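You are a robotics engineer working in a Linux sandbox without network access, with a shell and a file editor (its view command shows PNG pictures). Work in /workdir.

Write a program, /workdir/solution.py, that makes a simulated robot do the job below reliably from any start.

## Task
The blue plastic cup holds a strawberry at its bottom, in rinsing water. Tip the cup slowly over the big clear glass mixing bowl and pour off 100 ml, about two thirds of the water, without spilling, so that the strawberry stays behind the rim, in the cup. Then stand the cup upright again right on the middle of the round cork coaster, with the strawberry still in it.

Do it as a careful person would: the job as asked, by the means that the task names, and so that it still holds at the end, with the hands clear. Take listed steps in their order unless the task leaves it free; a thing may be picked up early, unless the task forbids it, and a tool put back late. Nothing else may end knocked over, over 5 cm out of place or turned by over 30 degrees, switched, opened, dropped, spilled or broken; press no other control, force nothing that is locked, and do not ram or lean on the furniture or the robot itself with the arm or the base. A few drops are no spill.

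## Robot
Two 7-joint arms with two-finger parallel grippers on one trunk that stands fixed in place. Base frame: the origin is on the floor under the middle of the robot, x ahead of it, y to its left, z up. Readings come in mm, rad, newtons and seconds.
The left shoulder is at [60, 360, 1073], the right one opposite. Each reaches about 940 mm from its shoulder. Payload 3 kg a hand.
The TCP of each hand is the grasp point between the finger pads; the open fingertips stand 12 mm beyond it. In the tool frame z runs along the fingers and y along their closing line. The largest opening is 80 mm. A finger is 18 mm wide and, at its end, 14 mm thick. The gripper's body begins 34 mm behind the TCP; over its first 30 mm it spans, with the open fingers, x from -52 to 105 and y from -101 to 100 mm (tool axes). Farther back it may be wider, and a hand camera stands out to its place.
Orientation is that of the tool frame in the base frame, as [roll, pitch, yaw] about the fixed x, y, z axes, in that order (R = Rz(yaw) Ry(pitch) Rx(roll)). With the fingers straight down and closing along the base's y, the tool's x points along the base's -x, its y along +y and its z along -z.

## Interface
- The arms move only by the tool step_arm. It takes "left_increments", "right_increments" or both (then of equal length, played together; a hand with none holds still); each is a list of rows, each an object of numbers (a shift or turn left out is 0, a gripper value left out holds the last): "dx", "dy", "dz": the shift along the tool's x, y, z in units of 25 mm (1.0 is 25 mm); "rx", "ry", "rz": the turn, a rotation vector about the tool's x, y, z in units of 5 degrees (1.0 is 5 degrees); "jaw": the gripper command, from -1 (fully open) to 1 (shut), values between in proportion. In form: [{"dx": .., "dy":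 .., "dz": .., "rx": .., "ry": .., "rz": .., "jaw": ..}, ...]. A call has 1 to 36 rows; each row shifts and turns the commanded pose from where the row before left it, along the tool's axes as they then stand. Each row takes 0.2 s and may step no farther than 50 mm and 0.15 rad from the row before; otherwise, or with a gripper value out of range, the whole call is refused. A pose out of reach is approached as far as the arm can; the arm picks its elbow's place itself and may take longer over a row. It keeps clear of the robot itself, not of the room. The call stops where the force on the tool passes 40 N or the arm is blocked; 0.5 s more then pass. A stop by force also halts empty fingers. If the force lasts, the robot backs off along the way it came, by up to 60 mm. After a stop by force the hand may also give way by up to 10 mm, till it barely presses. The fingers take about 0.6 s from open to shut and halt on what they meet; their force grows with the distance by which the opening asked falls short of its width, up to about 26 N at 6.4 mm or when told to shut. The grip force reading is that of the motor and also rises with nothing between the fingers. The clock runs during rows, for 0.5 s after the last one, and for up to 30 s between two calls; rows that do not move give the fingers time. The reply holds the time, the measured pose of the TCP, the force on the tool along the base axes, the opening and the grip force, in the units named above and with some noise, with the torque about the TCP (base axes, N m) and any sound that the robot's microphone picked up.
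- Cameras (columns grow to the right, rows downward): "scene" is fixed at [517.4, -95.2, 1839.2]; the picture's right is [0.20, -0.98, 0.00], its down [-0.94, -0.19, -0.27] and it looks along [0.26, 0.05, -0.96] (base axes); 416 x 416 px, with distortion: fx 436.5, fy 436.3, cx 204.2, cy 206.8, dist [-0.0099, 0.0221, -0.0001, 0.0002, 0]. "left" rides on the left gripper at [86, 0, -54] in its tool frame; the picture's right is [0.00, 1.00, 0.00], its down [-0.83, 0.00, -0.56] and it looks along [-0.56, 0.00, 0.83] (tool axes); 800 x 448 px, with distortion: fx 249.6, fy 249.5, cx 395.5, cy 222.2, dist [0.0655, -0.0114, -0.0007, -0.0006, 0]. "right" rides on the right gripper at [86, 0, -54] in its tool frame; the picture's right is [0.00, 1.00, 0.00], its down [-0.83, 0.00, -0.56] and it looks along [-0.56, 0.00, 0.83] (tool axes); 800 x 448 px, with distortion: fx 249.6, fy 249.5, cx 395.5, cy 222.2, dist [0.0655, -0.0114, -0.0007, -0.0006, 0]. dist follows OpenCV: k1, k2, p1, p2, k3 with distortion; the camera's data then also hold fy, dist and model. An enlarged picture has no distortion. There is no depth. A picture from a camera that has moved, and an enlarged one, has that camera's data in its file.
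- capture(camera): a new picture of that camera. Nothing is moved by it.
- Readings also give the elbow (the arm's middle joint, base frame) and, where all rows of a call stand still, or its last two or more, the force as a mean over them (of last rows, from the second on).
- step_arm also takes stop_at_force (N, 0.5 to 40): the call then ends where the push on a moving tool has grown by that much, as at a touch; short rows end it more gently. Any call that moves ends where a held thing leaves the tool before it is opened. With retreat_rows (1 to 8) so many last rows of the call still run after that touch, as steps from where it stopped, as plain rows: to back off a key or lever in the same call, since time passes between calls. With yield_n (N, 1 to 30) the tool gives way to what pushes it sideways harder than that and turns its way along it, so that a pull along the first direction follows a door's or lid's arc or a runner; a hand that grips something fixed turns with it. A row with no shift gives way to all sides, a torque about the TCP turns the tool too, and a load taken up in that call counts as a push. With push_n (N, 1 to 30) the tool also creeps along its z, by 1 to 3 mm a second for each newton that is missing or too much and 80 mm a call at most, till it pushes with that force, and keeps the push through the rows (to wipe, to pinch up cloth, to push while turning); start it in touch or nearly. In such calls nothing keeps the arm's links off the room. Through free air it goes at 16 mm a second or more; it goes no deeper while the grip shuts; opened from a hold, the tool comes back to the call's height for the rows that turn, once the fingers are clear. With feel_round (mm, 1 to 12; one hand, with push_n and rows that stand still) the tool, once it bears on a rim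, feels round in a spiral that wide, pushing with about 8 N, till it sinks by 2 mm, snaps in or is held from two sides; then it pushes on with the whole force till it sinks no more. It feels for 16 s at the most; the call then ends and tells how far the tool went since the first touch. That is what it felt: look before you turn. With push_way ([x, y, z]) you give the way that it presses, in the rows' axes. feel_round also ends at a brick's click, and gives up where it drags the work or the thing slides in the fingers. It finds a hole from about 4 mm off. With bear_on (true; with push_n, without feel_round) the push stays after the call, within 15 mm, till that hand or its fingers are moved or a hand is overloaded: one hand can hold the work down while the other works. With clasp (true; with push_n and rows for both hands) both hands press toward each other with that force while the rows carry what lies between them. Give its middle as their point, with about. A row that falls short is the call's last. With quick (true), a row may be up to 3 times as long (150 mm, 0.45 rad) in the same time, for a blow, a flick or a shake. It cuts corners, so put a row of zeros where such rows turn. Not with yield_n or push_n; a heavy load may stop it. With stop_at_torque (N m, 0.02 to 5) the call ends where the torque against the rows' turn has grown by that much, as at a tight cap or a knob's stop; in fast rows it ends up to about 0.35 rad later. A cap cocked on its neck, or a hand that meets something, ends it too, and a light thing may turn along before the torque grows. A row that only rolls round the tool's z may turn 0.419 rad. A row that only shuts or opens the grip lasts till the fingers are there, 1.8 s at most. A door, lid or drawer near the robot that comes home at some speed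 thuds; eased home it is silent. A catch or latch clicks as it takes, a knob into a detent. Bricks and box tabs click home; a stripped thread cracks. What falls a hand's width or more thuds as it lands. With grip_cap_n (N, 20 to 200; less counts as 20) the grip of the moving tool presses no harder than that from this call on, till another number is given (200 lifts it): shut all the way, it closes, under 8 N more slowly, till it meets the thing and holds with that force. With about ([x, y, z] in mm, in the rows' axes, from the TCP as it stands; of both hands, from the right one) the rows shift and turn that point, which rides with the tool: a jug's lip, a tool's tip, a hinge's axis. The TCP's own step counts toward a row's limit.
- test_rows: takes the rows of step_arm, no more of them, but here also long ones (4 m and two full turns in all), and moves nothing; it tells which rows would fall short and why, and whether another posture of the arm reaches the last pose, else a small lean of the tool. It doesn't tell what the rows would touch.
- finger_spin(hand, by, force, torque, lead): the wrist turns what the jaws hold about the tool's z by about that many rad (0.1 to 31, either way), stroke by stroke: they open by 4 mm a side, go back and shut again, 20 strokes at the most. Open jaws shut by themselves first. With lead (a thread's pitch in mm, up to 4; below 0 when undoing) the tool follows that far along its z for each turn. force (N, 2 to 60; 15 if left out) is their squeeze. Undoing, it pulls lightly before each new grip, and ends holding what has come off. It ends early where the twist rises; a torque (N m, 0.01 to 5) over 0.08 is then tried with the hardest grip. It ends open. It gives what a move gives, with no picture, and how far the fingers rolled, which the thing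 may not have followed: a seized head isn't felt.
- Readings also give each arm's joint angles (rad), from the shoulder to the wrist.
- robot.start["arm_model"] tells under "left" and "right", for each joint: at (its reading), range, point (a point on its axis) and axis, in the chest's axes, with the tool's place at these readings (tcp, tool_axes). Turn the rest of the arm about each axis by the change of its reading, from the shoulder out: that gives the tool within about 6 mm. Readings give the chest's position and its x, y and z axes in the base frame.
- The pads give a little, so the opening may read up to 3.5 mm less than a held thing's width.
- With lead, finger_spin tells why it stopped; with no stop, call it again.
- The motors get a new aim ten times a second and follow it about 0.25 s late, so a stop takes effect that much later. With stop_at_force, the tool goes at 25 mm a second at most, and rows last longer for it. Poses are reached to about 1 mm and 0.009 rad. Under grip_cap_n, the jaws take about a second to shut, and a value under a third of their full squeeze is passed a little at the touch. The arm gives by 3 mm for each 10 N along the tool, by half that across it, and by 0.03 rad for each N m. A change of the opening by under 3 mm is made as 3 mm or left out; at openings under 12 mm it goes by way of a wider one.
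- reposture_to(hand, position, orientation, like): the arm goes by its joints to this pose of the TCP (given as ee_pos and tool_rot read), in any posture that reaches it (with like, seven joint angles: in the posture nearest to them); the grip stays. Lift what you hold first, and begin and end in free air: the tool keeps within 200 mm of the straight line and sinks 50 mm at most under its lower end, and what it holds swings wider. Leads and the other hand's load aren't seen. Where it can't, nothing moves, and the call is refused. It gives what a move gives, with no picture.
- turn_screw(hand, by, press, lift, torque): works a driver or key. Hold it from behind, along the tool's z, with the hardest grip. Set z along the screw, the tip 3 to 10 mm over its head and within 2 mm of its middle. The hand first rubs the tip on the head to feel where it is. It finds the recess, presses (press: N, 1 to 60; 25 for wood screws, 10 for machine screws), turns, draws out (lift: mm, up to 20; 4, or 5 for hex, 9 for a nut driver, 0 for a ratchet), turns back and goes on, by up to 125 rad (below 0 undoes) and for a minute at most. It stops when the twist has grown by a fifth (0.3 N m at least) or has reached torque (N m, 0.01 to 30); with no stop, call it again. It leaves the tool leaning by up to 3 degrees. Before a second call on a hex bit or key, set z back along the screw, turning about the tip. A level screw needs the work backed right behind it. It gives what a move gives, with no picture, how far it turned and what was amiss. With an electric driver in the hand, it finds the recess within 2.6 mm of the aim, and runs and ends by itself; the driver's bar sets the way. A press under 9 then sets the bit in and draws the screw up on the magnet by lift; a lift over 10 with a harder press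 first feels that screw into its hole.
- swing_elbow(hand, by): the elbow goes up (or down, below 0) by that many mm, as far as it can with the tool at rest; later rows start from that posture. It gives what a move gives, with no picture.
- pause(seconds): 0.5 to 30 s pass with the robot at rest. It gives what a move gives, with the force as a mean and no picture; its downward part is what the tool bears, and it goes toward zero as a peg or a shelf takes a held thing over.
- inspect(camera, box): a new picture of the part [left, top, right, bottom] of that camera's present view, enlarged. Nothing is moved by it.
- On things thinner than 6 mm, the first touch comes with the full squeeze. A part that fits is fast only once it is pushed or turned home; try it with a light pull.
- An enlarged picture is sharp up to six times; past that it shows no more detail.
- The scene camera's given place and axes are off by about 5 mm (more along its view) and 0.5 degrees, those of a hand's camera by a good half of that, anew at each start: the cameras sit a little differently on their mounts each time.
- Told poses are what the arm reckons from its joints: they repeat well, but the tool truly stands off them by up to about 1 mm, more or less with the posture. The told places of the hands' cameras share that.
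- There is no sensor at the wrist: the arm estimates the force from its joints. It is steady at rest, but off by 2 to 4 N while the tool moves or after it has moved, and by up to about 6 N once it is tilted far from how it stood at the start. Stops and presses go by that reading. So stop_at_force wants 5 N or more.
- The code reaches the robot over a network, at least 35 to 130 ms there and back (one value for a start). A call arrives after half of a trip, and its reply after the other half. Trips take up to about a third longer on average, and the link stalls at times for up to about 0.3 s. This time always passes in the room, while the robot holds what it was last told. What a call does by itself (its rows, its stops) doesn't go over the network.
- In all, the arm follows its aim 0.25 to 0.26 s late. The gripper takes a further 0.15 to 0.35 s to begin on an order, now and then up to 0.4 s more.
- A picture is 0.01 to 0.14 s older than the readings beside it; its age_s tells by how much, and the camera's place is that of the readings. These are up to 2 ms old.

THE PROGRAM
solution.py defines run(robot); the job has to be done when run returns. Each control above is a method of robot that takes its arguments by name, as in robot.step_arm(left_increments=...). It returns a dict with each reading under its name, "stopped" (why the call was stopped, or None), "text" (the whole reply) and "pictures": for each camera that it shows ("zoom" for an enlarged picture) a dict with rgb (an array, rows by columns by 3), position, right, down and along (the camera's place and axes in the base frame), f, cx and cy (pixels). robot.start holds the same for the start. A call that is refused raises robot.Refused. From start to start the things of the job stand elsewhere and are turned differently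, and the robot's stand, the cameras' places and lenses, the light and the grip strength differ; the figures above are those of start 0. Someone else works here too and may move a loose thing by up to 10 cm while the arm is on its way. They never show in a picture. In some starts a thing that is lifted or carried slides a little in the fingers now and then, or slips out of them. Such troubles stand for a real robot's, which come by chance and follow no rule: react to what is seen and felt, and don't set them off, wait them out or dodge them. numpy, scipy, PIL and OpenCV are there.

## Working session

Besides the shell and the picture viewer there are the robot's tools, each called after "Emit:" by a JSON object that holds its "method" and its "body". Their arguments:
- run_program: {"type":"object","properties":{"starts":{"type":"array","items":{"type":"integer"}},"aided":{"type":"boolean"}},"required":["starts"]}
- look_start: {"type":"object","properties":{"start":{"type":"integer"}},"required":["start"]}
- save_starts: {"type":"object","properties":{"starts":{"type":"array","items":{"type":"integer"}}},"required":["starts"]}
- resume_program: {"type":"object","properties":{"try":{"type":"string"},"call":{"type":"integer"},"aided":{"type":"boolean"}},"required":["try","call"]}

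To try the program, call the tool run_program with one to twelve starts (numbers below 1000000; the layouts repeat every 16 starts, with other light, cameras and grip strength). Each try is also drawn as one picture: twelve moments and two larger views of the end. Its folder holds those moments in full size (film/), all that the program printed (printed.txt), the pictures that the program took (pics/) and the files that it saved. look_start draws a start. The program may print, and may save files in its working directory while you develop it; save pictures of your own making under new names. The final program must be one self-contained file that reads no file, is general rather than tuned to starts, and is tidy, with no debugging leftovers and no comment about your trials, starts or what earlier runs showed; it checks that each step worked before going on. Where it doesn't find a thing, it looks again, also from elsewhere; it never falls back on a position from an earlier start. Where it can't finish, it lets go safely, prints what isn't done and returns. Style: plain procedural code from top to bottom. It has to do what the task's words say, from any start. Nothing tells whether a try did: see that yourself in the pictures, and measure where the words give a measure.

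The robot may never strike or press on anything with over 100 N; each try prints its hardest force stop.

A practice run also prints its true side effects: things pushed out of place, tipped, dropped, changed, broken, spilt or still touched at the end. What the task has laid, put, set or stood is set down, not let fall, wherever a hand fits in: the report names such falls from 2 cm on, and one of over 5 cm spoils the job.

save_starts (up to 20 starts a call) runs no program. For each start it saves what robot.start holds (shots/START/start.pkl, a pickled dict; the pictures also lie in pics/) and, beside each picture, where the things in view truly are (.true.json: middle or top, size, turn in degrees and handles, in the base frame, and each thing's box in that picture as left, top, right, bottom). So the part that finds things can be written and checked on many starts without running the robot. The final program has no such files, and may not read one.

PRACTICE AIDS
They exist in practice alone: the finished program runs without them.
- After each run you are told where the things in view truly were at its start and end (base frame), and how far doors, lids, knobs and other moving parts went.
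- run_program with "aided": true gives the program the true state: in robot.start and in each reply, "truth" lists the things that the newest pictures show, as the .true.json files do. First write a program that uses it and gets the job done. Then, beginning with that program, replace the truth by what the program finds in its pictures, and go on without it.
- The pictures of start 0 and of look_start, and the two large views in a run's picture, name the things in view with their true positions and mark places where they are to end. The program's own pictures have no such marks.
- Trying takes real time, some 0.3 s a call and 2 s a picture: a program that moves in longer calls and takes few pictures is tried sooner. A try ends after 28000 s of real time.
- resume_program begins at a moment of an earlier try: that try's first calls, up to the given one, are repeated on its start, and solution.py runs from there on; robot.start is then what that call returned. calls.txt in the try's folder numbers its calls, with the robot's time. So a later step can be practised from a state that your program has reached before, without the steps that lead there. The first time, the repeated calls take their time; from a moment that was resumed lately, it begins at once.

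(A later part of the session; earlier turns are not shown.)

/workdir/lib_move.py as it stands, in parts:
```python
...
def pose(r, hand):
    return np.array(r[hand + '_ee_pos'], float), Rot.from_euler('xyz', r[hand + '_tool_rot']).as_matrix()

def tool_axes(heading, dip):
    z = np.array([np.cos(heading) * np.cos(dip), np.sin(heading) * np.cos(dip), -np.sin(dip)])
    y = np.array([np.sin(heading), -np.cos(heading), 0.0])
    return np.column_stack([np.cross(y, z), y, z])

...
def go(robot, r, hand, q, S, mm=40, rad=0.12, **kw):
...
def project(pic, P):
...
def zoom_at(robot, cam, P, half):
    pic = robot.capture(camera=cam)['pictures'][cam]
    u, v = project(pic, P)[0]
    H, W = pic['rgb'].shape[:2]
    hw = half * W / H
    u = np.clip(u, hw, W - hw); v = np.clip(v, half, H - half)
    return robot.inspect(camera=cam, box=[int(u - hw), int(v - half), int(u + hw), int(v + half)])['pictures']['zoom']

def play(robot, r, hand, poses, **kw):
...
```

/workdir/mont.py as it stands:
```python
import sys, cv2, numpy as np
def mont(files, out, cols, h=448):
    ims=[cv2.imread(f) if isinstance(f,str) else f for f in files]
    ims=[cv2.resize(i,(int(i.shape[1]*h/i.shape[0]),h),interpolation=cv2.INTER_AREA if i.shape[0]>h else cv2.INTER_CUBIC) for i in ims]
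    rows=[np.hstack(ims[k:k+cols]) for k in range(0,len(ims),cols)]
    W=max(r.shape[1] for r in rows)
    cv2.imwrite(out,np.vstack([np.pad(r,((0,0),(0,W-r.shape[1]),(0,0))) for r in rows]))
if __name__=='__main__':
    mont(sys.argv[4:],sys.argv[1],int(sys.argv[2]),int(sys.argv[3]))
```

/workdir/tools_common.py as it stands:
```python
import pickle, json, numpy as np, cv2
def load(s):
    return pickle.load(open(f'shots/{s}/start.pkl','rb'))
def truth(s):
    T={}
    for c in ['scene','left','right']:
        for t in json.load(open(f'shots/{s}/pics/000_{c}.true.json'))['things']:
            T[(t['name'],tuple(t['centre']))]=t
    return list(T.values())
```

View /tmp/m.png

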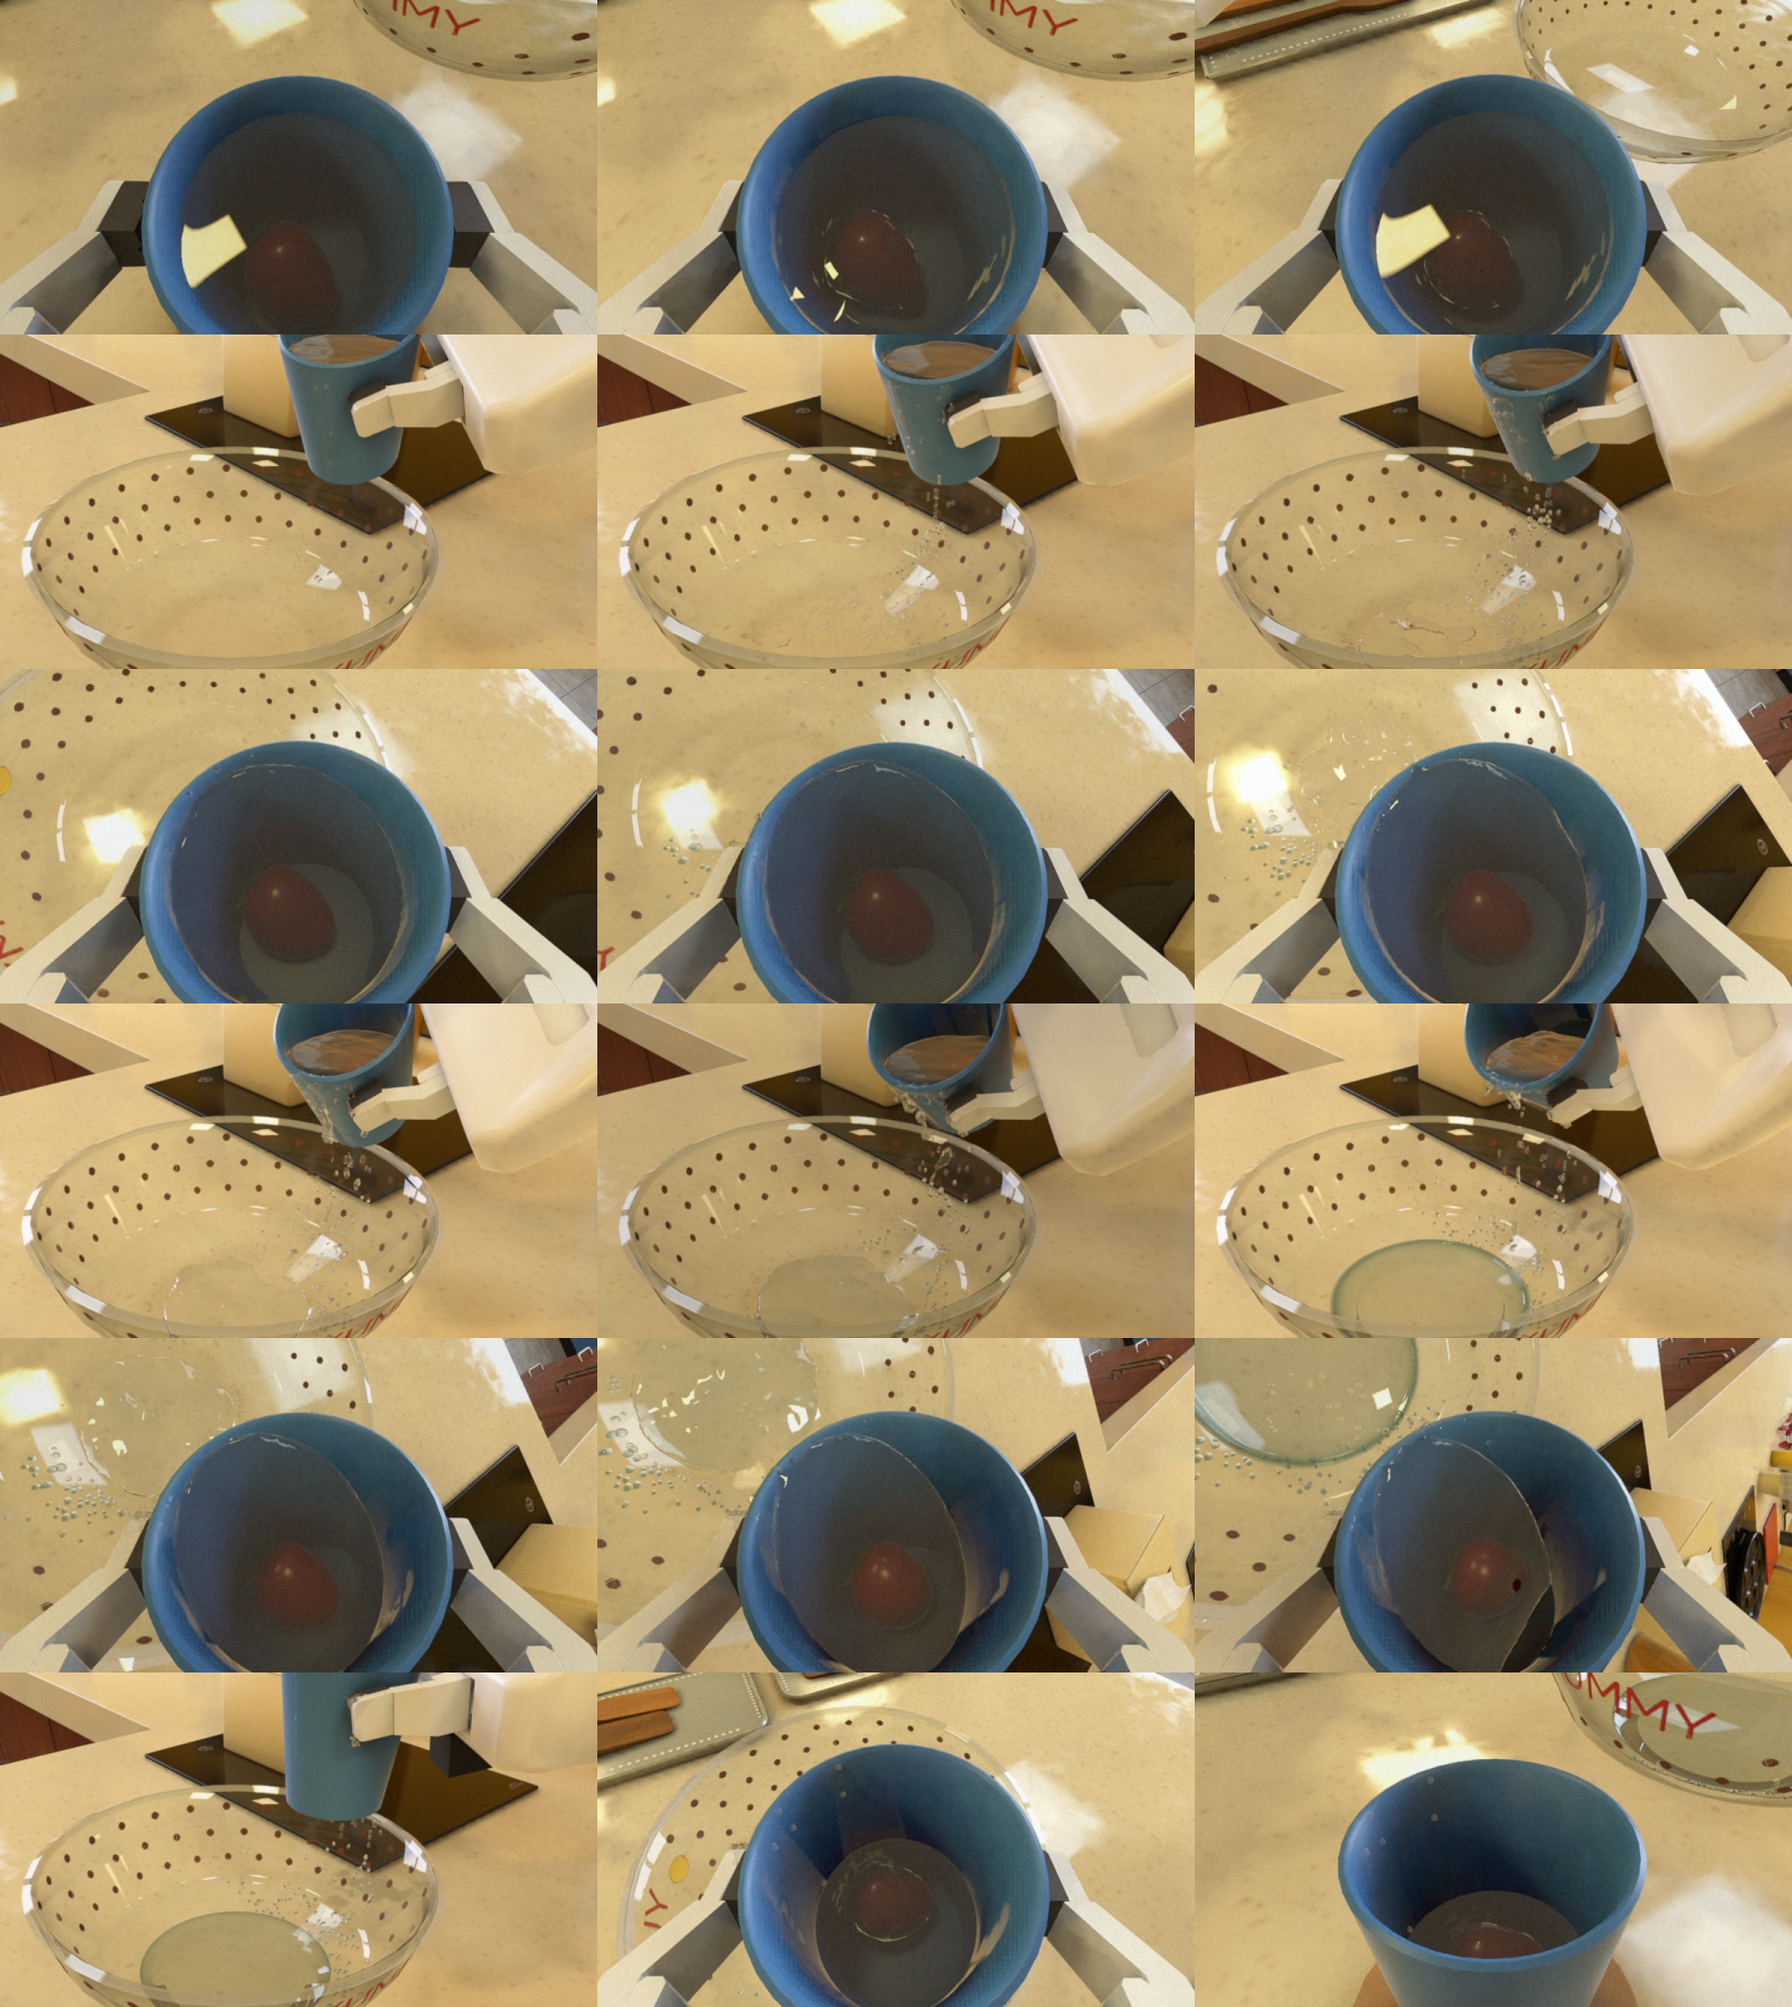

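```bash
cd /workdir; cat >> tools_common.py <<'E'
def rd(path):
    d=json.load(open(path+'.json'))
    for k in ('position','right','down','along','dist'):
        if k in d: d[k]=np.array(d[k],float)
    d['rgb']=cv2.imread(path+'.png')[:,:,::-1].copy()
    return d
E
cat > geo1.py <<'E'
from tools_common import *
from lib_move import project
from scipy.optimize import least_squares
from scipy.ndimage import map_coordinates
np.set_printoptions(precision=2,suppress=True,linewidth=200)
def rays(p,uv):
    d=p['along']+np.outer((uv[:,0]-p['cx'])/p['f'],p['right'])+np.outer((uv[:,1]-p['cy'])/p['f'],p['down'])
    return d/np.linalg.norm(d,axis=1)[:,None]
out=[]
for name in ['runs/003_start0/pics/005_zoom','runs/003_start0/pics/008_zoom','runs/004_start0/pics/005_zoom','runs/003_start0/pics/017_zoom']:
    p=rd(name); im=p['rgb'].astype(float)
    b=(im[...,2]-im[...,0])/(im.sum(2)+30)
    m=(cv2.GaussianBlur(b,(0,0),1)>-0.04).astype(np.uint8)
    n,lab,st,_=cv2.connectedComponentsWithStats(m); k=1+np.argmax(st[1:,4])
    c=max(cv2.findContours((lab==k).astype(np.uint8),cv2.RETR_EXTERNAL,cv2.CHAIN_APPROX_NONE)[0],key=len)[:,0].astype(float)
    d=rays(p,c)
    # closest approach to the vertical axis through the cup
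    o=p['position']-[700,-90,0]
    t=-(d[:,:2]@o[:2])/(d[:,:2]**2).sum(1); P=o+d*t[:,None]
    side=np.sign(d[:,0]*P[:,1]-d[:,1]*P[:,0]); rad=np.hypot(P[:,0],P[:,1])
    print(name,p['f'],p['position'])
    for z in range(858,936,6):
        s=np.abs(P[:,2]-z)<0.6
        print('  ',z,[round(rad[s&(side==q)].max(),2) if (s&(side==q)).any() else None for q in (-1,1)],end=';')
    print()
    v=cv2.resize(p['rgb'][:,:,::-1],None,fx=2,fy=2,interpolation=cv2.INTER_CUBIC)
    a=np.linspace(0,2*np.pi,60)
    for r,z,col in ((36,934,(0,0,255)),(33,934,(0,255,0)),(26,856,(0,0,255)),(50,856,(255,0,255))):
        for u in project(p,np.c_[700+r*np.cos(a),-90+r*np.sin(a),z+0*a]): cv2.circle(v,(int(u[0]*2+1),int(u[1]*2+1)),1,col,-1)
    out.append(v)
cv2.imwrite('/tmp/m.png',np.vstack([out[0][:,300:1300],out[2][:,300:1300]]))
E
python3 geo1.py | sed 's/np.float64//g'
```

```text
runs/003_start0/pics/005_zoom 940.8 [ 589.1 -250.2 1013.9]
   858 [(28.73), (26.98)];   864 [(29.23), (27.9)];   870 [(29.85), (28.18)];   876 [(30.4), (28.81)];   882 [(31.02), (29.5)];   888 [(31.56), (30.25)];   894 [(32.18), (30.96)];   900 [(32.83), (31.77)];   906 [(33.4), (32.55)];   912 [(34.06), (33.17)];   918 [(34.69), (33.85)];   924 [(35.28), (34.44)];   930 [(35.96), (35.49)];
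runs/003_start0/pics/008_zoom 565.6 [ 640.5 -176.3 1015. ]
   858 [(28.81), (27.42)];   864 [(29.45), (28.02)];   870 [(30.34), (28.65)];   876 [(30.84), (29.34)];   882 [(31.46), (30.4)];   888 [(32.04), (31.2)];   894 [(32.59), (31.95)];   900 [(33.17), (32.59)];   906 [(33.71), (33.3)];   912 [(34.45), (34.25)];   918 [(35.01), (34.92)];   924 [(35.82), (36.21)];   930 [(36.66), (36.99)];
runs/004_start0/pics/005_zoom 810.4 [ 634.1 -184.2 1010.4]
   858 [None, None];   864 [None, None];   870 [None, None];   876 [None, None];   882 [(23.1), (23.64)];   888 [(32.19), (30.43)];   894 [(32.69), (31.18)];   900 [(33.3), (31.98)];   906 [(34.01), (32.92)];   912 [(34.64), (33.77)];   918 [(35.2), (34.62)];   924 [(35.88), (35.52)];   930 [(36.74), (36.59)];
runs/003_start0/pics/017_zoom 811.4 [ 588.5   68.6 1049.4]
   858 [(26.11), (27.99)];   864 [(24.67), (28.83)];   870 [(21.34), (29.47)];   876 [(18.44), (29.95)];   882 [(16.26), (30.54)];   888 [(14.47), (31.33)];   894 [(17.76), (31.86)];   900 [(24.66), (32.37)];   906 [(28.76), (33.02)];   912 [(30.18), (33.58)];   918 [(32.04), (34.27)];   924 [(34.06), (34.78)];   930 [(75.2), (35.4)];
```

View /tmp/m.png

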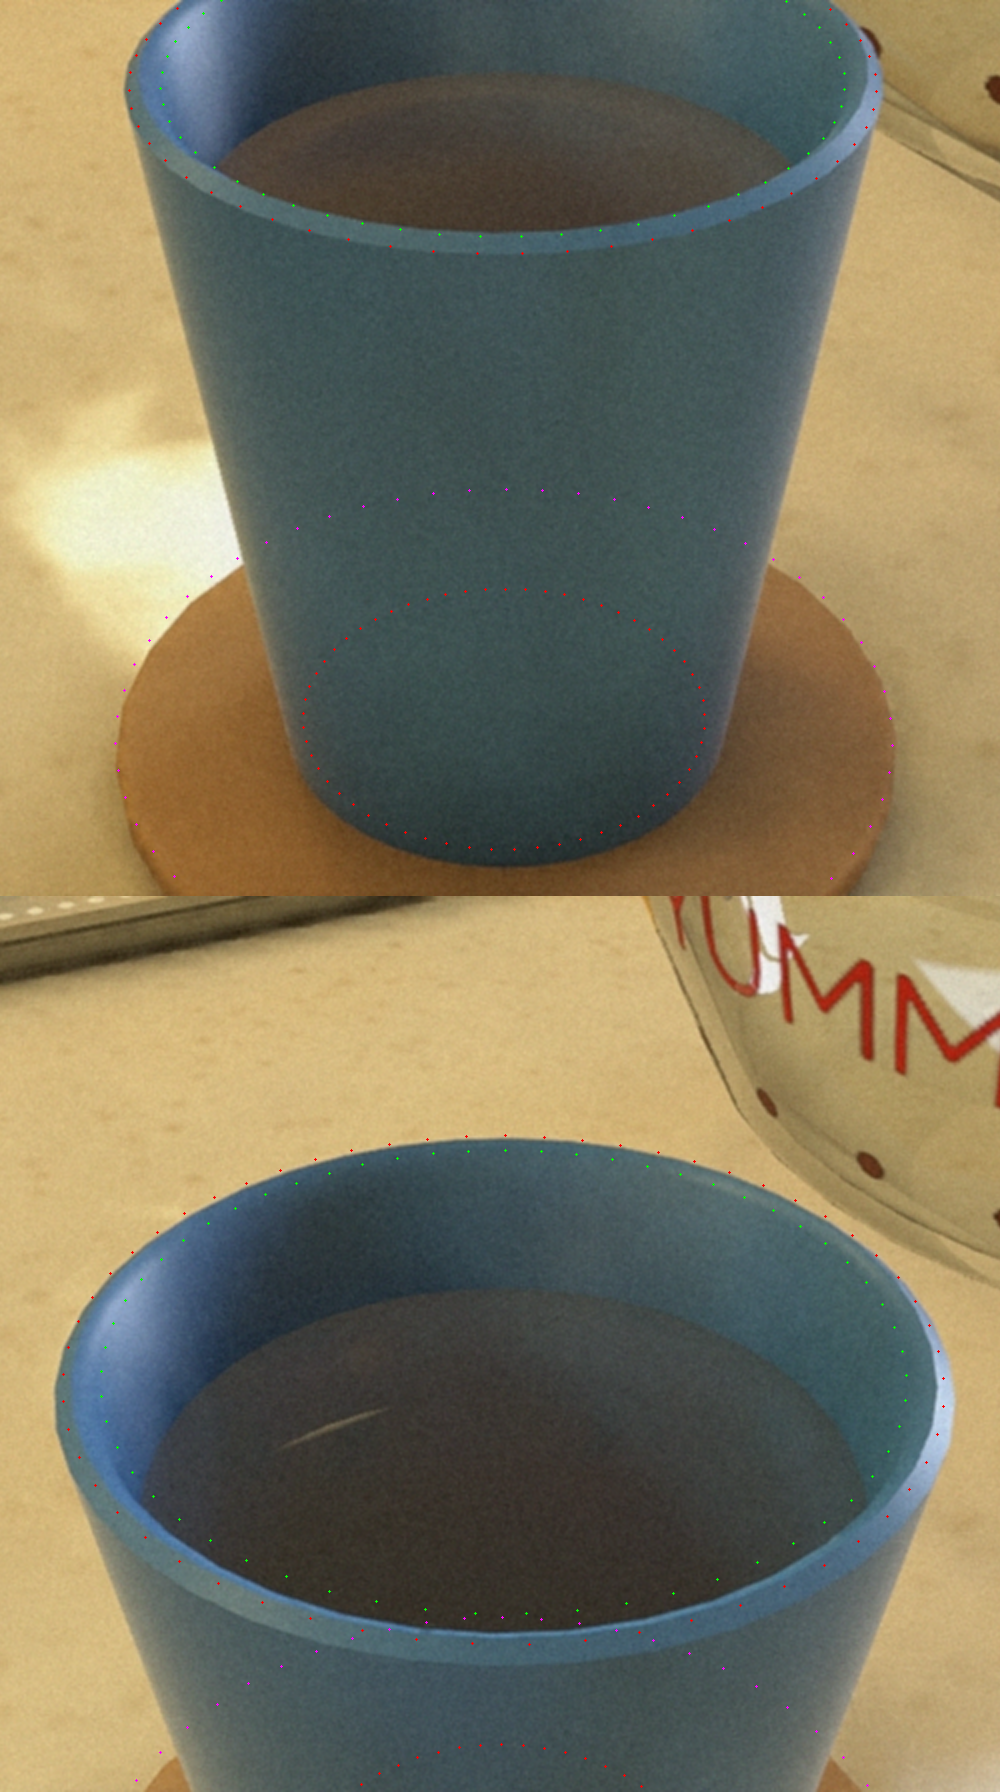

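```bash
cd /workdir; cat lib_move.py > solution.py; cat >> solution.py <<'E'

def run(robot):
    r = robot.start
    T = {t['name']: np.array(t['centre']) for t in r['truth']}
    cup = T['plastic cup'] + [0, 0, 39]
    bowl = cup + [110, -110, -10]
    hd, dip = np.radians(55), np.radians(12)
    f = np.array([np.cos(hd), np.sin(hd), 0])
    R = tool_axes(hd, dip)
    r = go(robot, r, 'right', cup - 170 * f + [0, 0, 100], R)
    r = go(robot, r, 'right', cup - 80 * f + [0, 0, -20], R)
    zoom_at(robot, 'right', cup - [0, 0, 0], 70)
    r = go(robot, r, 'right', cup - 5 * f + [0, 0, -20], R, stop_at_force=6)
    zoom_at(robot, 'right', cup, 110)
    r = robot.step_arm(right_increments=[{'jaw': 1}], grip_cap_n=20)
    r = go(robot, r, 'right', cup - 5 * f + [0, 0, 70], R, mm=12)
    r = robot.pause(seconds=2)
    zoom_at(robot, 'right', cup + [0, 0, 90], 110)
    alpha = np.radians(50)
    d = np.array([np.cos(hd + alpha), np.sin(hd + alpha), 0])
    axis = np.cross([0, 0, 1], d)
    lip = bowl + [0, 0, 55]
    off = -36 * d - 5 * f + [0, 0, -20]
    def at(t):
        Q = Rot.from_rotvec(axis * np.radians(t)).as_matrix()
        return lip + [0, 0, max(0, 45 - t)] + Q @ off, Q @ R
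    r = go(robot, r, 'right', *at(0), mm=15)
    t = 52
    r = play(robot, r, 'right', [at(a) for a in np.linspace(0, t, 44)[1:]])
    r = robot.pause(seconds=2)
    p, S = pose(r, 'right')
    zoom_at(robot, 'right', p + S @ [20, 0, 0], 110)
    r = play(robot, r, 'right', [at(a) for a in np.linspace(t, 0, 20)[1:]])
    r = robot.pause(seconds=3)
    p, S = pose(r, 'right')
    zoom_at(robot, 'right', p + S @ [20, 0, 0], 110)
    r = go(robot, r, 'right', cup - 5 * f + [0, 0, 70], R, mm=15)
    r = go(robot, r, 'right', cup - 5 * f + [0, 0, -14], R, mm=15)
    r = go(robot, r, 'right', cup - 5 * f + [0, 0, -24], R, mm=1.5, stop_at_force=5)
    r = robot.step_arm(right_increments=[{'jaw': -1}])
    r = go(robot, r, 'right', cup - 40 * f + [0, 0, -10], R, mm=15)
    r = robot.pause(seconds=5)
    zoom_at(robot, 'right', cup, 80)
    robot.capture(camera='scene')
E
```

```text
(no output)
```

Emit:
{"method": "run_program", "body": {"starts": [0], "aided": true}}

```text
start 0: the program ran to its end; ended at 58 s after 31 calls; force stops 0; side effects: spilled 71 ml or g; something was spilt; picture: runs/005_start0/film.png
truly, at the start (base frame, mm): plastic cup middle [700.0, -90.0, 895.0], turned 180.0 degrees; glass mixing bowl middle [907.0, -19.0, 894.0], turned -86.0 degrees; wooden spatula middle [682.0, 274.0, 864.0], turned -4.0 degrees; wooden spatula middle [698.0, 330.0, 864.0], turned -8.0 degrees; utensil tray middle [710.0, 296.0, 854.0], turned -6.0 degrees; cork coaster middle [700.0, -90.0, 853.0], turned 180.0 degrees; table card stand middle [625.0, -490.0, 891.0], turned 140.0 degrees
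truly, at the end (base frame, mm): plastic cup middle [700.0, -89.0, 895.0], turned 180.0 degrees; glass mixing bowl middle [907.0, -19.0, 894.0], turned -86.0 degrees; cork coaster middle [700.0, -90.0, 853.0], turned 180.0 degrees; wooden spatula middle [682.0, 274.0, 864.0], turned -4.0 degrees; table card stand middle [625.0, -490.0, 891.0], turned 140.0 degrees; wooden spatula middle [698.0, 330.0, 864.0], turned -8.0 degrees; utensil tray middle [710.0, 296.0, 854.0], turned -6.0 degrees; top mould drawer middle [688.0, 175.0, 636.0], slid to 0.0 (shut 0.0, open 240.0)
truly, parts that move: top mould drawer slides from 0 (shut) to 240 (open) mm: 0 at the start, 0 to 0 on the way, 0 at the end
go right [ 602. -229. 1034.] err [-0.6  0.2 -0.3] 0.004 None [0.045, 0.0, -0.024, 2.45, 1.95, 1.009, 0.653] [-1.9, 3.3, -0.6]
go right [ 654. -156.  914.] err [0.9 0.8 0.9] 0.009 None [0.115, 0.419, 0.044, 2.208, 2.173, 1.025, 0.417] [-0.6, 2.1, -1.7]
go right [697. -94. 914.] err [-1.  -0.2 -1.2] 0.005 None [0.187, 0.534, 0.086, 2.007, 2.232, 0.904, 0.44] [-0.3, 2.8, -1.6]
go right [ 697.  -94. 1004.] err [-0.  -0.3 -0.4] 0.005 None [0.187, 0.351, 0.103, 2.037, 2.15, 0.808, 0.599] [-0.7, 0.8, -1.4]
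go right [ 816. -239. 1004.] err [-0.8 -1.3 -1. ] 0.012 None [0.017, 0.595, -0.016, 1.684, 1.845, 0.974, 0.845] [-2.2, 1.5, -2.0]
play t 30.6 [ 817. -240.  998.] err [0.6 0.9 0.6] 0.009 None [0.34, 0.546, -0.185, 1.688, 1.48, 0.354, 0.623] [-1.0, 0.3, -1.6] 67.5
play t 38.0 [ 816. -239. 1004.] err [-0.5 -0.1  0.1] 0.002 None [0.028, 0.595, -0.03, 1.677, 1.833, 0.981, 0.859] [-1.2, 3.0, -1.6] 67.5
go right [ 697.  -94. 1004.] err [-1.1  0.4 -0.7] 0.002 None [0.173, 0.351, 0.119, 2.04, 2.155, 0.806, 0.592] [-2.0, 1.0, -3.2]
go right [697. -94. 920.] err [ 0.4 -0.7  0.3] 0.002 None [0.19, 0.52, 0.082, 2.009, 2.227, 0.899, 0.454] [0.4, 3.1, -2.4]
go right [697. -94. 910.] err [0.4 0.3 3.7] 0.002 stopped in row 7 (right hand): the force on the tool changed by as much as was asked; the commanded pose now lies on the row's line, as far along as the tool got [0.19, 0.534, 0.082, 2.004, 2.232, 0.904, 0.445] [1.5, 1.5, -0.4]
go right [ 677. -123.  924.] err [-0.5 -0.7  0.1] 0.007 None [0.154, 0.449, 0.072, 2.115, 2.201, 0.939, 0.452] [-0.7, 0.6, -1.7]
```

```bash
cd /workdir/runs/005_start0/pics; ls *zoom.png; python3 /workdir/mont.py /tmp/m.png 2 448 $(ls *zoom.png)
```

```text
005_zoom.png
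008_zoom.png
015_zoom.png
022_zoom.png
028_zoom.png
038_zoom.png
```

View /tmp/m.png

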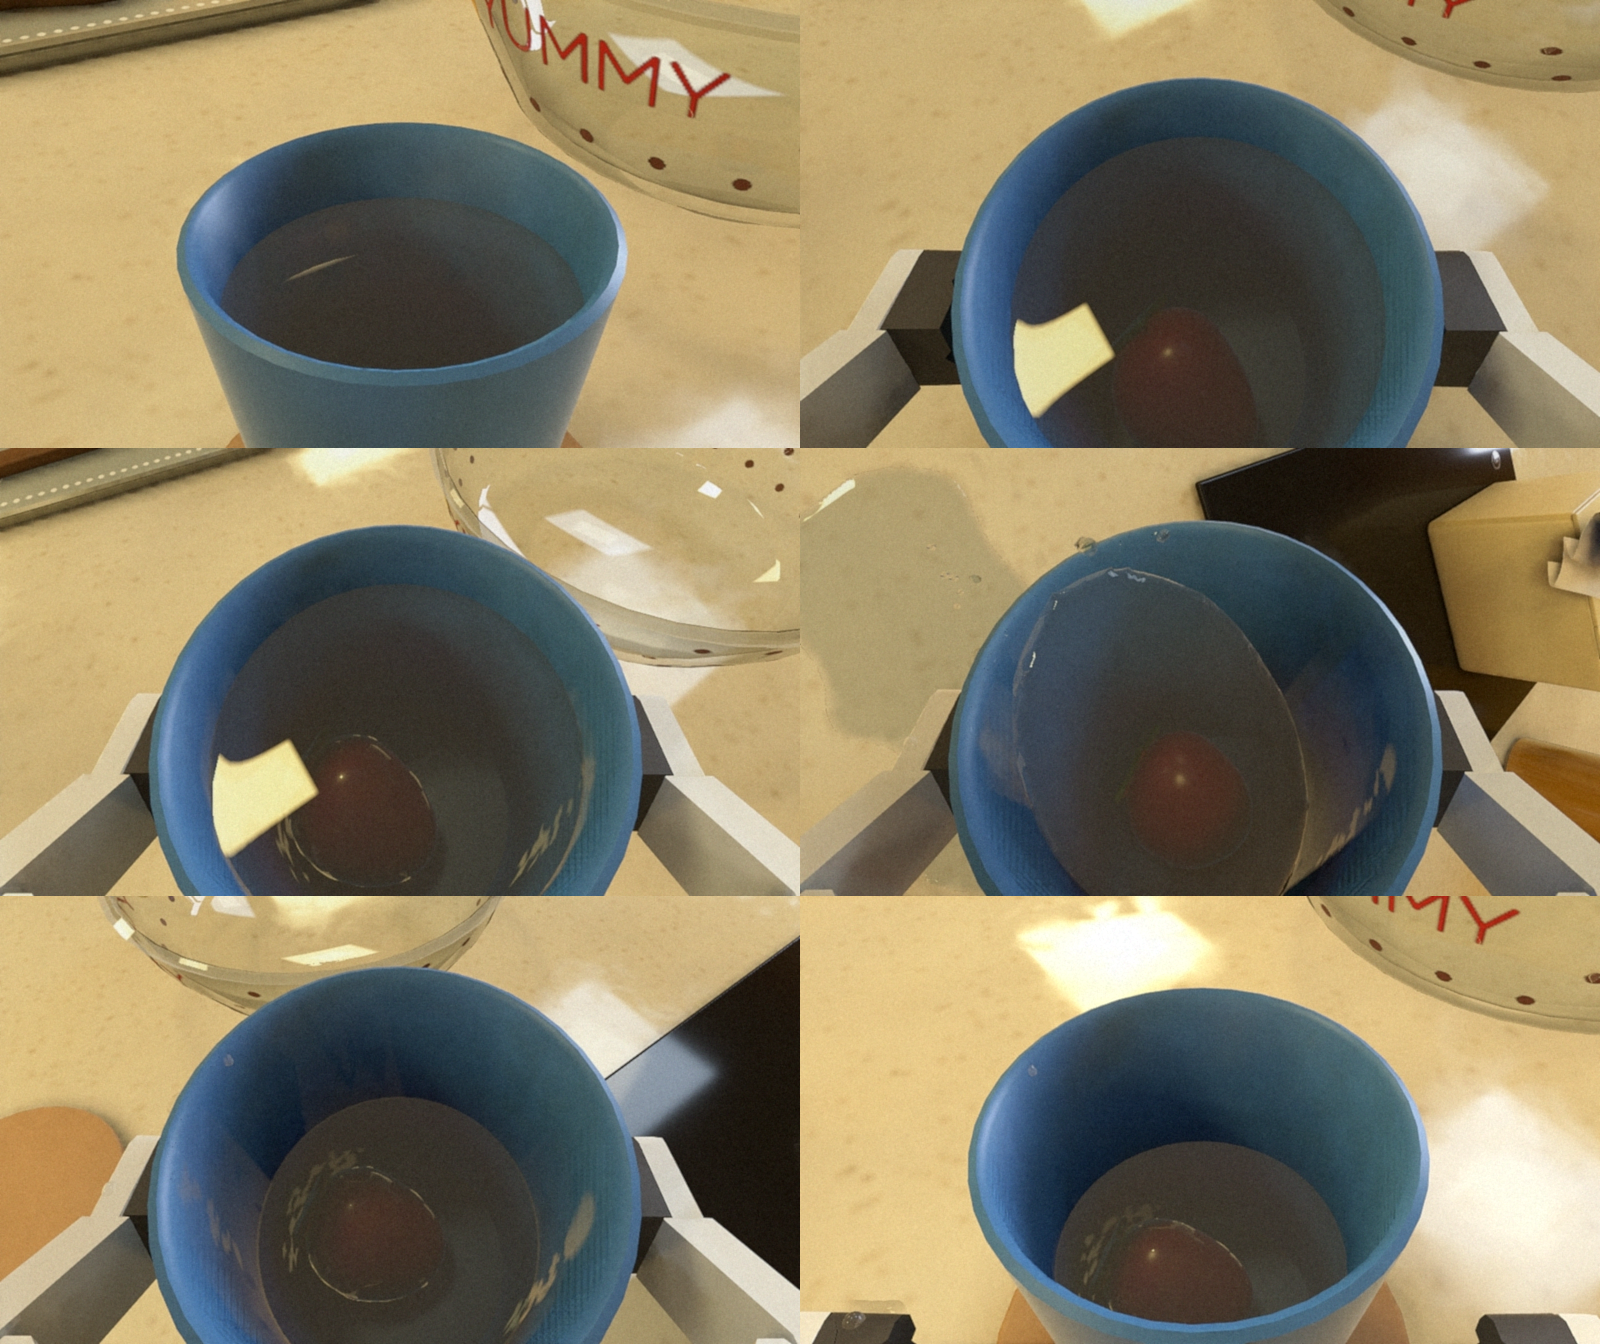

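```bash
cd /workdir; cat > vis.py <<'E'
import cv2
import numpy as np
from scipy.ndimage import gaussian_filter1d, map_coordinates
from scipy.optimize import least_squares
from scipy.spatial.transform import Rotation

UP = np.array([0.0, 0.0, 1.0])
CUP_HEIGHT, CUP_RIM, CUP_FOOT = 78.0, 36.0, 28.0
CUP_BORE, CUP_TAPER = 34.2, 0.105
CUP_PROFILE = [(34.6, 0.0), (CUP_RIM, -1.3), (CUP_FOOT, -CUP_HEIGHT)]
COASTER_RADIUS, COASTER_HEIGHT = 50.0, 6.0
COASTER_PROFILE = [(COASTER_RADIUS, 0.0), (COASTER_RADIUS, -COASTER_HEIGHT)]
BOWL_RADIUS, BOWL_HEIGHT = 111.0, 89.0


def unit(v):
    return v / np.linalg.norm(v, axis=-1, keepdims=True)


def leaning(axis):
    """The shortest turn that takes the vertical to this axis."""
    return Rotation.align_vectors([axis], [UP])[0].as_matrix()


def circle(radius, height, count=96):
    a = np.linspace(0, 2 * np.pi, count, endpoint=False)
    return np.column_stack([radius * np.cos(a), radius * np.sin(a), np.full(count, height)])


def project(pic, points):
    d = np.asarray(points, float) - pic['position']
    depth = np.maximum(d @ pic['along'], 1.0)
    x, y = np.clip(d @ pic['right'] / depth, -2.2, 2.2), np.clip(d @ pic['down'] / depth, -2.2, 2.2)
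    k1, k2, p1, p2, k3 = pic.get('dist', np.zeros(5))
    s = x * x + y * y
    g = 1 + np.minimum(s, 3.5) * (k1 + np.minimum(s, 3.5) * (k2 + s * k3))
    x, y = x * g + 2 * p1 * x * y + p2 * (s + 2 * x * x), y * g + p1 * (s + 2 * y * y) + 2 * p2 * x * y
    return np.stack([pic['cx'] + pic['f'] * x, pic['cy'] + pic.get('fy', pic['f']) * y], axis=-1)


def rays(pic, pixels):
    matrix = np.array([[pic['f'], 0, pic['cx']], [0, pic.get('fy', pic['f']), pic['cy']], [0, 0, 1]])
    xy = cv2.undistortPoints(np.array(pixels, float).reshape(-1, 1, 2), matrix, np.array(pic.get('dist', np.zeros(5)), float))[:, 0]
    return unit(pic['along'] + np.outer(xy[:, 0], pic['right']) + np.outer(xy[:, 1], pic['down']))


def sample(image, pixels):
    return map_coordinates(image, [pixels[..., 1], pixels[..., 0]], order=1, mode='nearest')


def in_view(pic, pixels, margin=1):
    rows, columns = pic['rgb'].shape[:2]
    return np.all((pixels >= margin) & (pixels <= [columns - 1 - margin, rows - 1 - margin]), axis=-1)


def channels(pic, blur=0.8):
    return cv2.split(cv2.GaussianBlur(pic['rgb'].astype(np.float32), (0, 0), blur))


def blueness(pic):
    red, green, blue = channels(pic)
    return (blue - red) / (blue + red + 40)


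def redness(pic):
    red, green, blue = channels(pic)
    return (red - green) / (red + green + 40)


def outline(pic, profile, centre, axis, count=160):
    """Points on the outline of a round body, in its own frame, with their pixels and outward normals."""
    body = np.vstack([circle(*ring) for ring in profile])
    turn = leaning(axis)
    pixels = project(pic, centre + body @ turn.T)
    hull = cv2.convexHull(pixels.astype(np.float32), returnPoints=False)[:, 0]
    hull = np.append(hull, hull[0])
    way = np.r_[0, np.cumsum(np.linalg.norm(np.diff(pixels[hull], axis=0), axis=1))]
    stops = np.linspace(0, way[-1], count, endpoint=False)
    points = np.column_stack([np.interp(stops, way, body[hull, k]) for k in range(3)])
    pixels = project(pic, centre + points @ turn.T)
    tangent = unit(np.roll(pixels, -1, axis=0) - np.roll(pixels, 1, axis=0) + 1e-9)
    normals = tangent[:, ::-1] * [1, -1]
    return points, pixels, normals * np.sign(np.sum(normals * (pixels - pixels.mean(axis=0))))


def fit_outline(pic, image, step, profile, centre, axis, freedom, searches=(8, 4, 2, 1.2)):
    """Fits a round body to the edges where `image` falls outward by `step` or more.

    freedom: 2 shifts it on its plane, 3 also in height, 5 also lets it lean.
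    Gives its centre, its axis and the share of the outline in view that lies on such edges."""
    scale = pic['f'] / max((centre - pic['position']) @ pic['along'], 20.0)
    support = 0.0
    for search in searches:
        points, pixels, normals = outline(pic, profile, centre, axis)
        reach = max(3.0, search * scale)
        offsets = np.arange(-reach - 3, reach + 3.1, 0.5)
        lines = sample(image, pixels[:, None] + offsets[:, None] * normals[:, None])
        fall = -gaussian_filter1d(lines, 1.5, axis=1, order=1)
        best = 6 + np.argmax(fall[:, 6:-6], axis=1)
        each = np.arange(len(best))
        before, peak, after = fall[each, best - 1], fall[each, best], fall[each, best + 1]
        shift = offsets[best] + np.clip(0.25 * (after - before) / (2 * peak - before - after + 1e-9), -0.25, 0.25)
        edges = pixels + shift[:, None] * normals
        seen = in_view(pic, pixels, 3)
        good = seen & in_view(pic, edges, 3) & (lines[each, best - 5] - lines[each, best + 5] > step)
        if good.sum() < 20:
            return centre, axis, 0.0
        arms = points[good] @ leaning(axis).T

        def misses(x):
            x = np.pad(x, (0, 6 - freedom))
            moved = centre + x[:3] + Rotation.from_rotvec(x[3:] / 40).apply(arms)
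            return np.sum((project(pic, moved) - edges[good]) * normals[good], axis=1)

        fit = least_squares(misses, np.zeros(freedom), loss='cauchy', f_scale=max(0.5, reach / 6))
        x = np.pad(fit.x, (0, 6 - freedom))
        centre, axis = centre + x[:3], Rotation.from_rotvec(x[3:] / 40).apply(axis)
        support = np.sum(np.abs(fit.fun) < max(1.0, 0.6 * scale)) / max(seen.sum(), 0.5 * len(seen))
    return centre, axis, support


def fit_cup(pic, centre, axis=UP, freedom=3, searches=(8, 4, 2, 1.2)):
    red, green, blue = channels(pic)
    return fit_outline(pic, blue - red, 10, CUP_PROFILE, centre, axis, freedom, searches)


def waterline(pic, centre, axis):
    """How far the calm water lies under the rim, and how clearly its edge stands out."""
    turn = leaning(axis)
    eye = (pic['position'] - centre) @ turn
    up = UP @ turn
    depths = np.arange(3.0, 70.0, 0.2)
    around = circle(1.0, 0.0, 180)
    height = -depths[:, None] - (CUP_BORE - CUP_TAPER * depths)[:, None] * (around @ up) / up[2]
    wall = (CUP_BORE + CUP_TAPER * height)[..., None] * around + height[..., None] * UP
    at_rim = wall + (eye - wall) * (height / (height - eye[2]))[..., None]
    pixels = project(pic, centre + wall @ turn.T)
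    facing = np.sum(unit(eye - wall) * (CUP_TAPER * UP - around), axis=-1)
    seen = in_view(pic, pixels, 3) & (np.linalg.norm(at_rim, axis=-1) < CUP_BORE - 1.5) & (facing > 0.25)
    red, green, blue = channels(pic, 1.0)
    tint = sample(np.log((red + 12) / (blue + 12)), pixels)
    rise = gaussian_filter1d(gaussian_filter1d(tint, 3, axis=0, order=1), 1.5, axis=1, mode='wrap') / 0.2
    score = np.sum(np.clip(rise, -0.15, 0.15) * seen, axis=1) / np.maximum(seen.sum(axis=1), 30)
    score -= gaussian_filter1d(score, 20)
    best = np.argmax(score)
    rest = score[np.abs(depths - depths[best]) > 3]
    return depths[best], score[best] / max(rest.max(), 1e-3), score, tint, seen
E
cat > t1.py <<'E'
from tools_common import *
from vis import *
import glob,time
np.set_printoptions(precision=2,suppress=True,linewidth=200)
def vol(d): 
    return np.pi*(CUP_BORE**3-(CUP_BORE-CUP_TAPER*d)**3)/(3*CUP_TAPER)/1000
tool=lambda p: np.column_stack([p['right'],p['down'],p['along']])
def inhand(p):
    return p['position']+tool(p)@np.array([0,21.,82.])
T=[]
for name,held in [('003_start0/pics/005',0),('003_start0/pics/008',0),('003_start0/pics/013',0),('003_start0/pics/017',0),('003_start0/pics/019',0),('002_start0/pics/001',0),('002_start0/pics/007',0),('005_start0/pics/005',0),('005_start0/pics/008',0),('005_start0/pics/015',1),('005_start0/pics/028',1),('005_start0/pics/038',0),('004_start0/pics/018',1),('004_start0/pics/067',1),('004_start0/pics/078',0)]:
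    p=rd('runs/'+name+'_zoom'); t=time.time()
    c0=inhand(p) if held else np.array([700,-90,934.])
    c,a,s=fit_cup(p,c0)
    c5,a5,s5=fit_cup(p,c,freedom=5)
    d,q,sc,tint,seen=waterline(p,c,a)
    d5,q5=waterline(p,c5,a5)[:2]
    print(name,c,'%.2f'%s,'|',c5,np.degrees(a5[:2]),'%.2f'%s5,'cam',(c-p['position'])@tool(p),'level %.1f q %.1f  %.1f q %.1f air %.1f'%(d,q,d5,q5,vol(d)),'%.1fs'%(time.time()-t))
    T.append(np.clip(tint*150+200,0,255)*(0.4+0.6*seen))
cv2.imwrite('/tmp/m.png',np.vstack([np.hstack(T[:8]),np.hstack(T[7:])]))
E
python3 t1.py
```

```text
003_start0/pics/005 [698.95 -91.82 934.93] 0.86 | [698.85 -91.8  936.16] [0.55 1.03] 0.95 cam [  -0.28 -103.89  180.53] level 14.2 q 4.7  14.8 q 8.6 air 49.9 0.1s
003_start0/pics/008 [698.08 -92.59 936.49] 1.00 | [698.26 -92.18 936.52] [0.19 0.53] 1.00 cam [ -1.26 -32.08 124.33] level 15.6 q 5.5  15.8 q 6.1 air 54.6 0.1s
003_start0/pics/013 [700.55 -89.68 936.99] 0.99 | [701.05 -90.76 937.  ] [ 0.5  -1.11] 1.00 cam [-15.8  -90.25 204.55] level 15.2 q 12.7  15.6 q 14.0 air 53.3 0.1s
003_start0/pics/017 [700.02 -89.25 937.26] 0.87 | [700.41 -90.11 937.28] [ 0.39 -0.9 ] 0.86 cam [-15.46 -90.07 203.93] level 15.4 q 17.4  15.6 q 19.8 air 54.0 0.1s
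003_start0/pics/019 [698.17 -92.27 936.62] 1.00 | [698.12 -92.22 936.64] [-0.21  0.23] 1.00 cam [-0.87 21.53 82.79] level 16.8 q 14.7  16.8 q 13.6 air 58.6 0.1s
002_start0/pics/001 [707.96 -90.88 935.87] 0.97 | [707.73 -90.88 936.59] [-0.15  0.03] 0.97 cam [ 34.03  61.12 920.57] level 18.4 q 3.9  18.4 q 3.9 air 63.9 0.1s
002_start0/pics/007 [700.99 -92.56 938.04] 0.96 | [700.99 -92.59 938.04] [ 0.   -0.19] 0.94 cam [ -1.72 -30.3  144.83] level 16.8 q 15.6  16.8 q 15.6 air 58.6 0.1s
005_start0/pics/005 [698.41 -92.44 935.95] 1.00 | [698.46 -92.27 936.14] [0.17 0.6 ] 1.00 cam [ -0.41 -28.43 131.06] level 15.6 q 7.3  15.8 q 7.4 air 54.6 0.1s
005_start0/pics/008 [698.08 -92.3  936.23] 1.00 | [698.03 -92.24 936.24] [-0.18  0.2 ] 0.99 cam [-0.35 23.02 79.01] level 16.6 q 16.0  16.6 q 15.4 air 57.9 0.1s
005_start0/pics/015 [ 697.89  -92.29 1026.22] 1.00 | [ 697.73  -92.24 1026.19] [-0.61  0.21] 1.00 cam [-1.33 23.74 78.92] level 16.6 q 20.9  16.6 q 17.4 air 57.9 0.1s
005_start0/pics/028 [ 816.34 -236.75 1026.66] 1.00 | [ 816.16 -236.77 1026.57] [-0.69 -0.07] 1.00 cam [-1.35 23.67 78.91] level 41.4 q 9.4  41.4 q 14.9 air 133.6 0.1s
005_start0/pics/038 [698.47 -91.52 936.16] 0.96 | [698.47 -91.37 936.3 ] [0.02 0.63] 0.97 cam [ -0.81   4.75 111.53] level 41.6 q 8.4  41.4 q 8.1 air 134.2 0.1s
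004_start0/pics/018 [ 698.1   -92.19 1026.2 ] 1.00 | [ 698.07  -92.1  1026.27] [-0.1   0.43] 1.00 cam [-1.41 24.23 79.25] level 16.2 q 20.3  16.2 q 18.6 air 56.6 0.1s
004_start0/pics/067 [ 895.56  -90.22 1041.5 ] 1.00 | [ 895.46  -90.15 1041.5 ] [-0.4   0.29] 1.00 cam [-1.39 24.21 79.25] level 49.2 q 4.9  49.4 q 5.0 air 154.9 0.1s
004_start0/pics/078 [697.84 -92.32 936.23] 0.98 | [697.92 -92.02 936.42] [0.23 0.85] 0.96 cam [ -1.3   -9.08 124.27] level 49.4 q 6.6  49.2 q 6.2 air 155.4 0.1s[ WARN:0@1.286] global loadsave.cpp:1063 imwrite_ Unsupported depth image for selected encoder is fallbacked to CV_8U.
```

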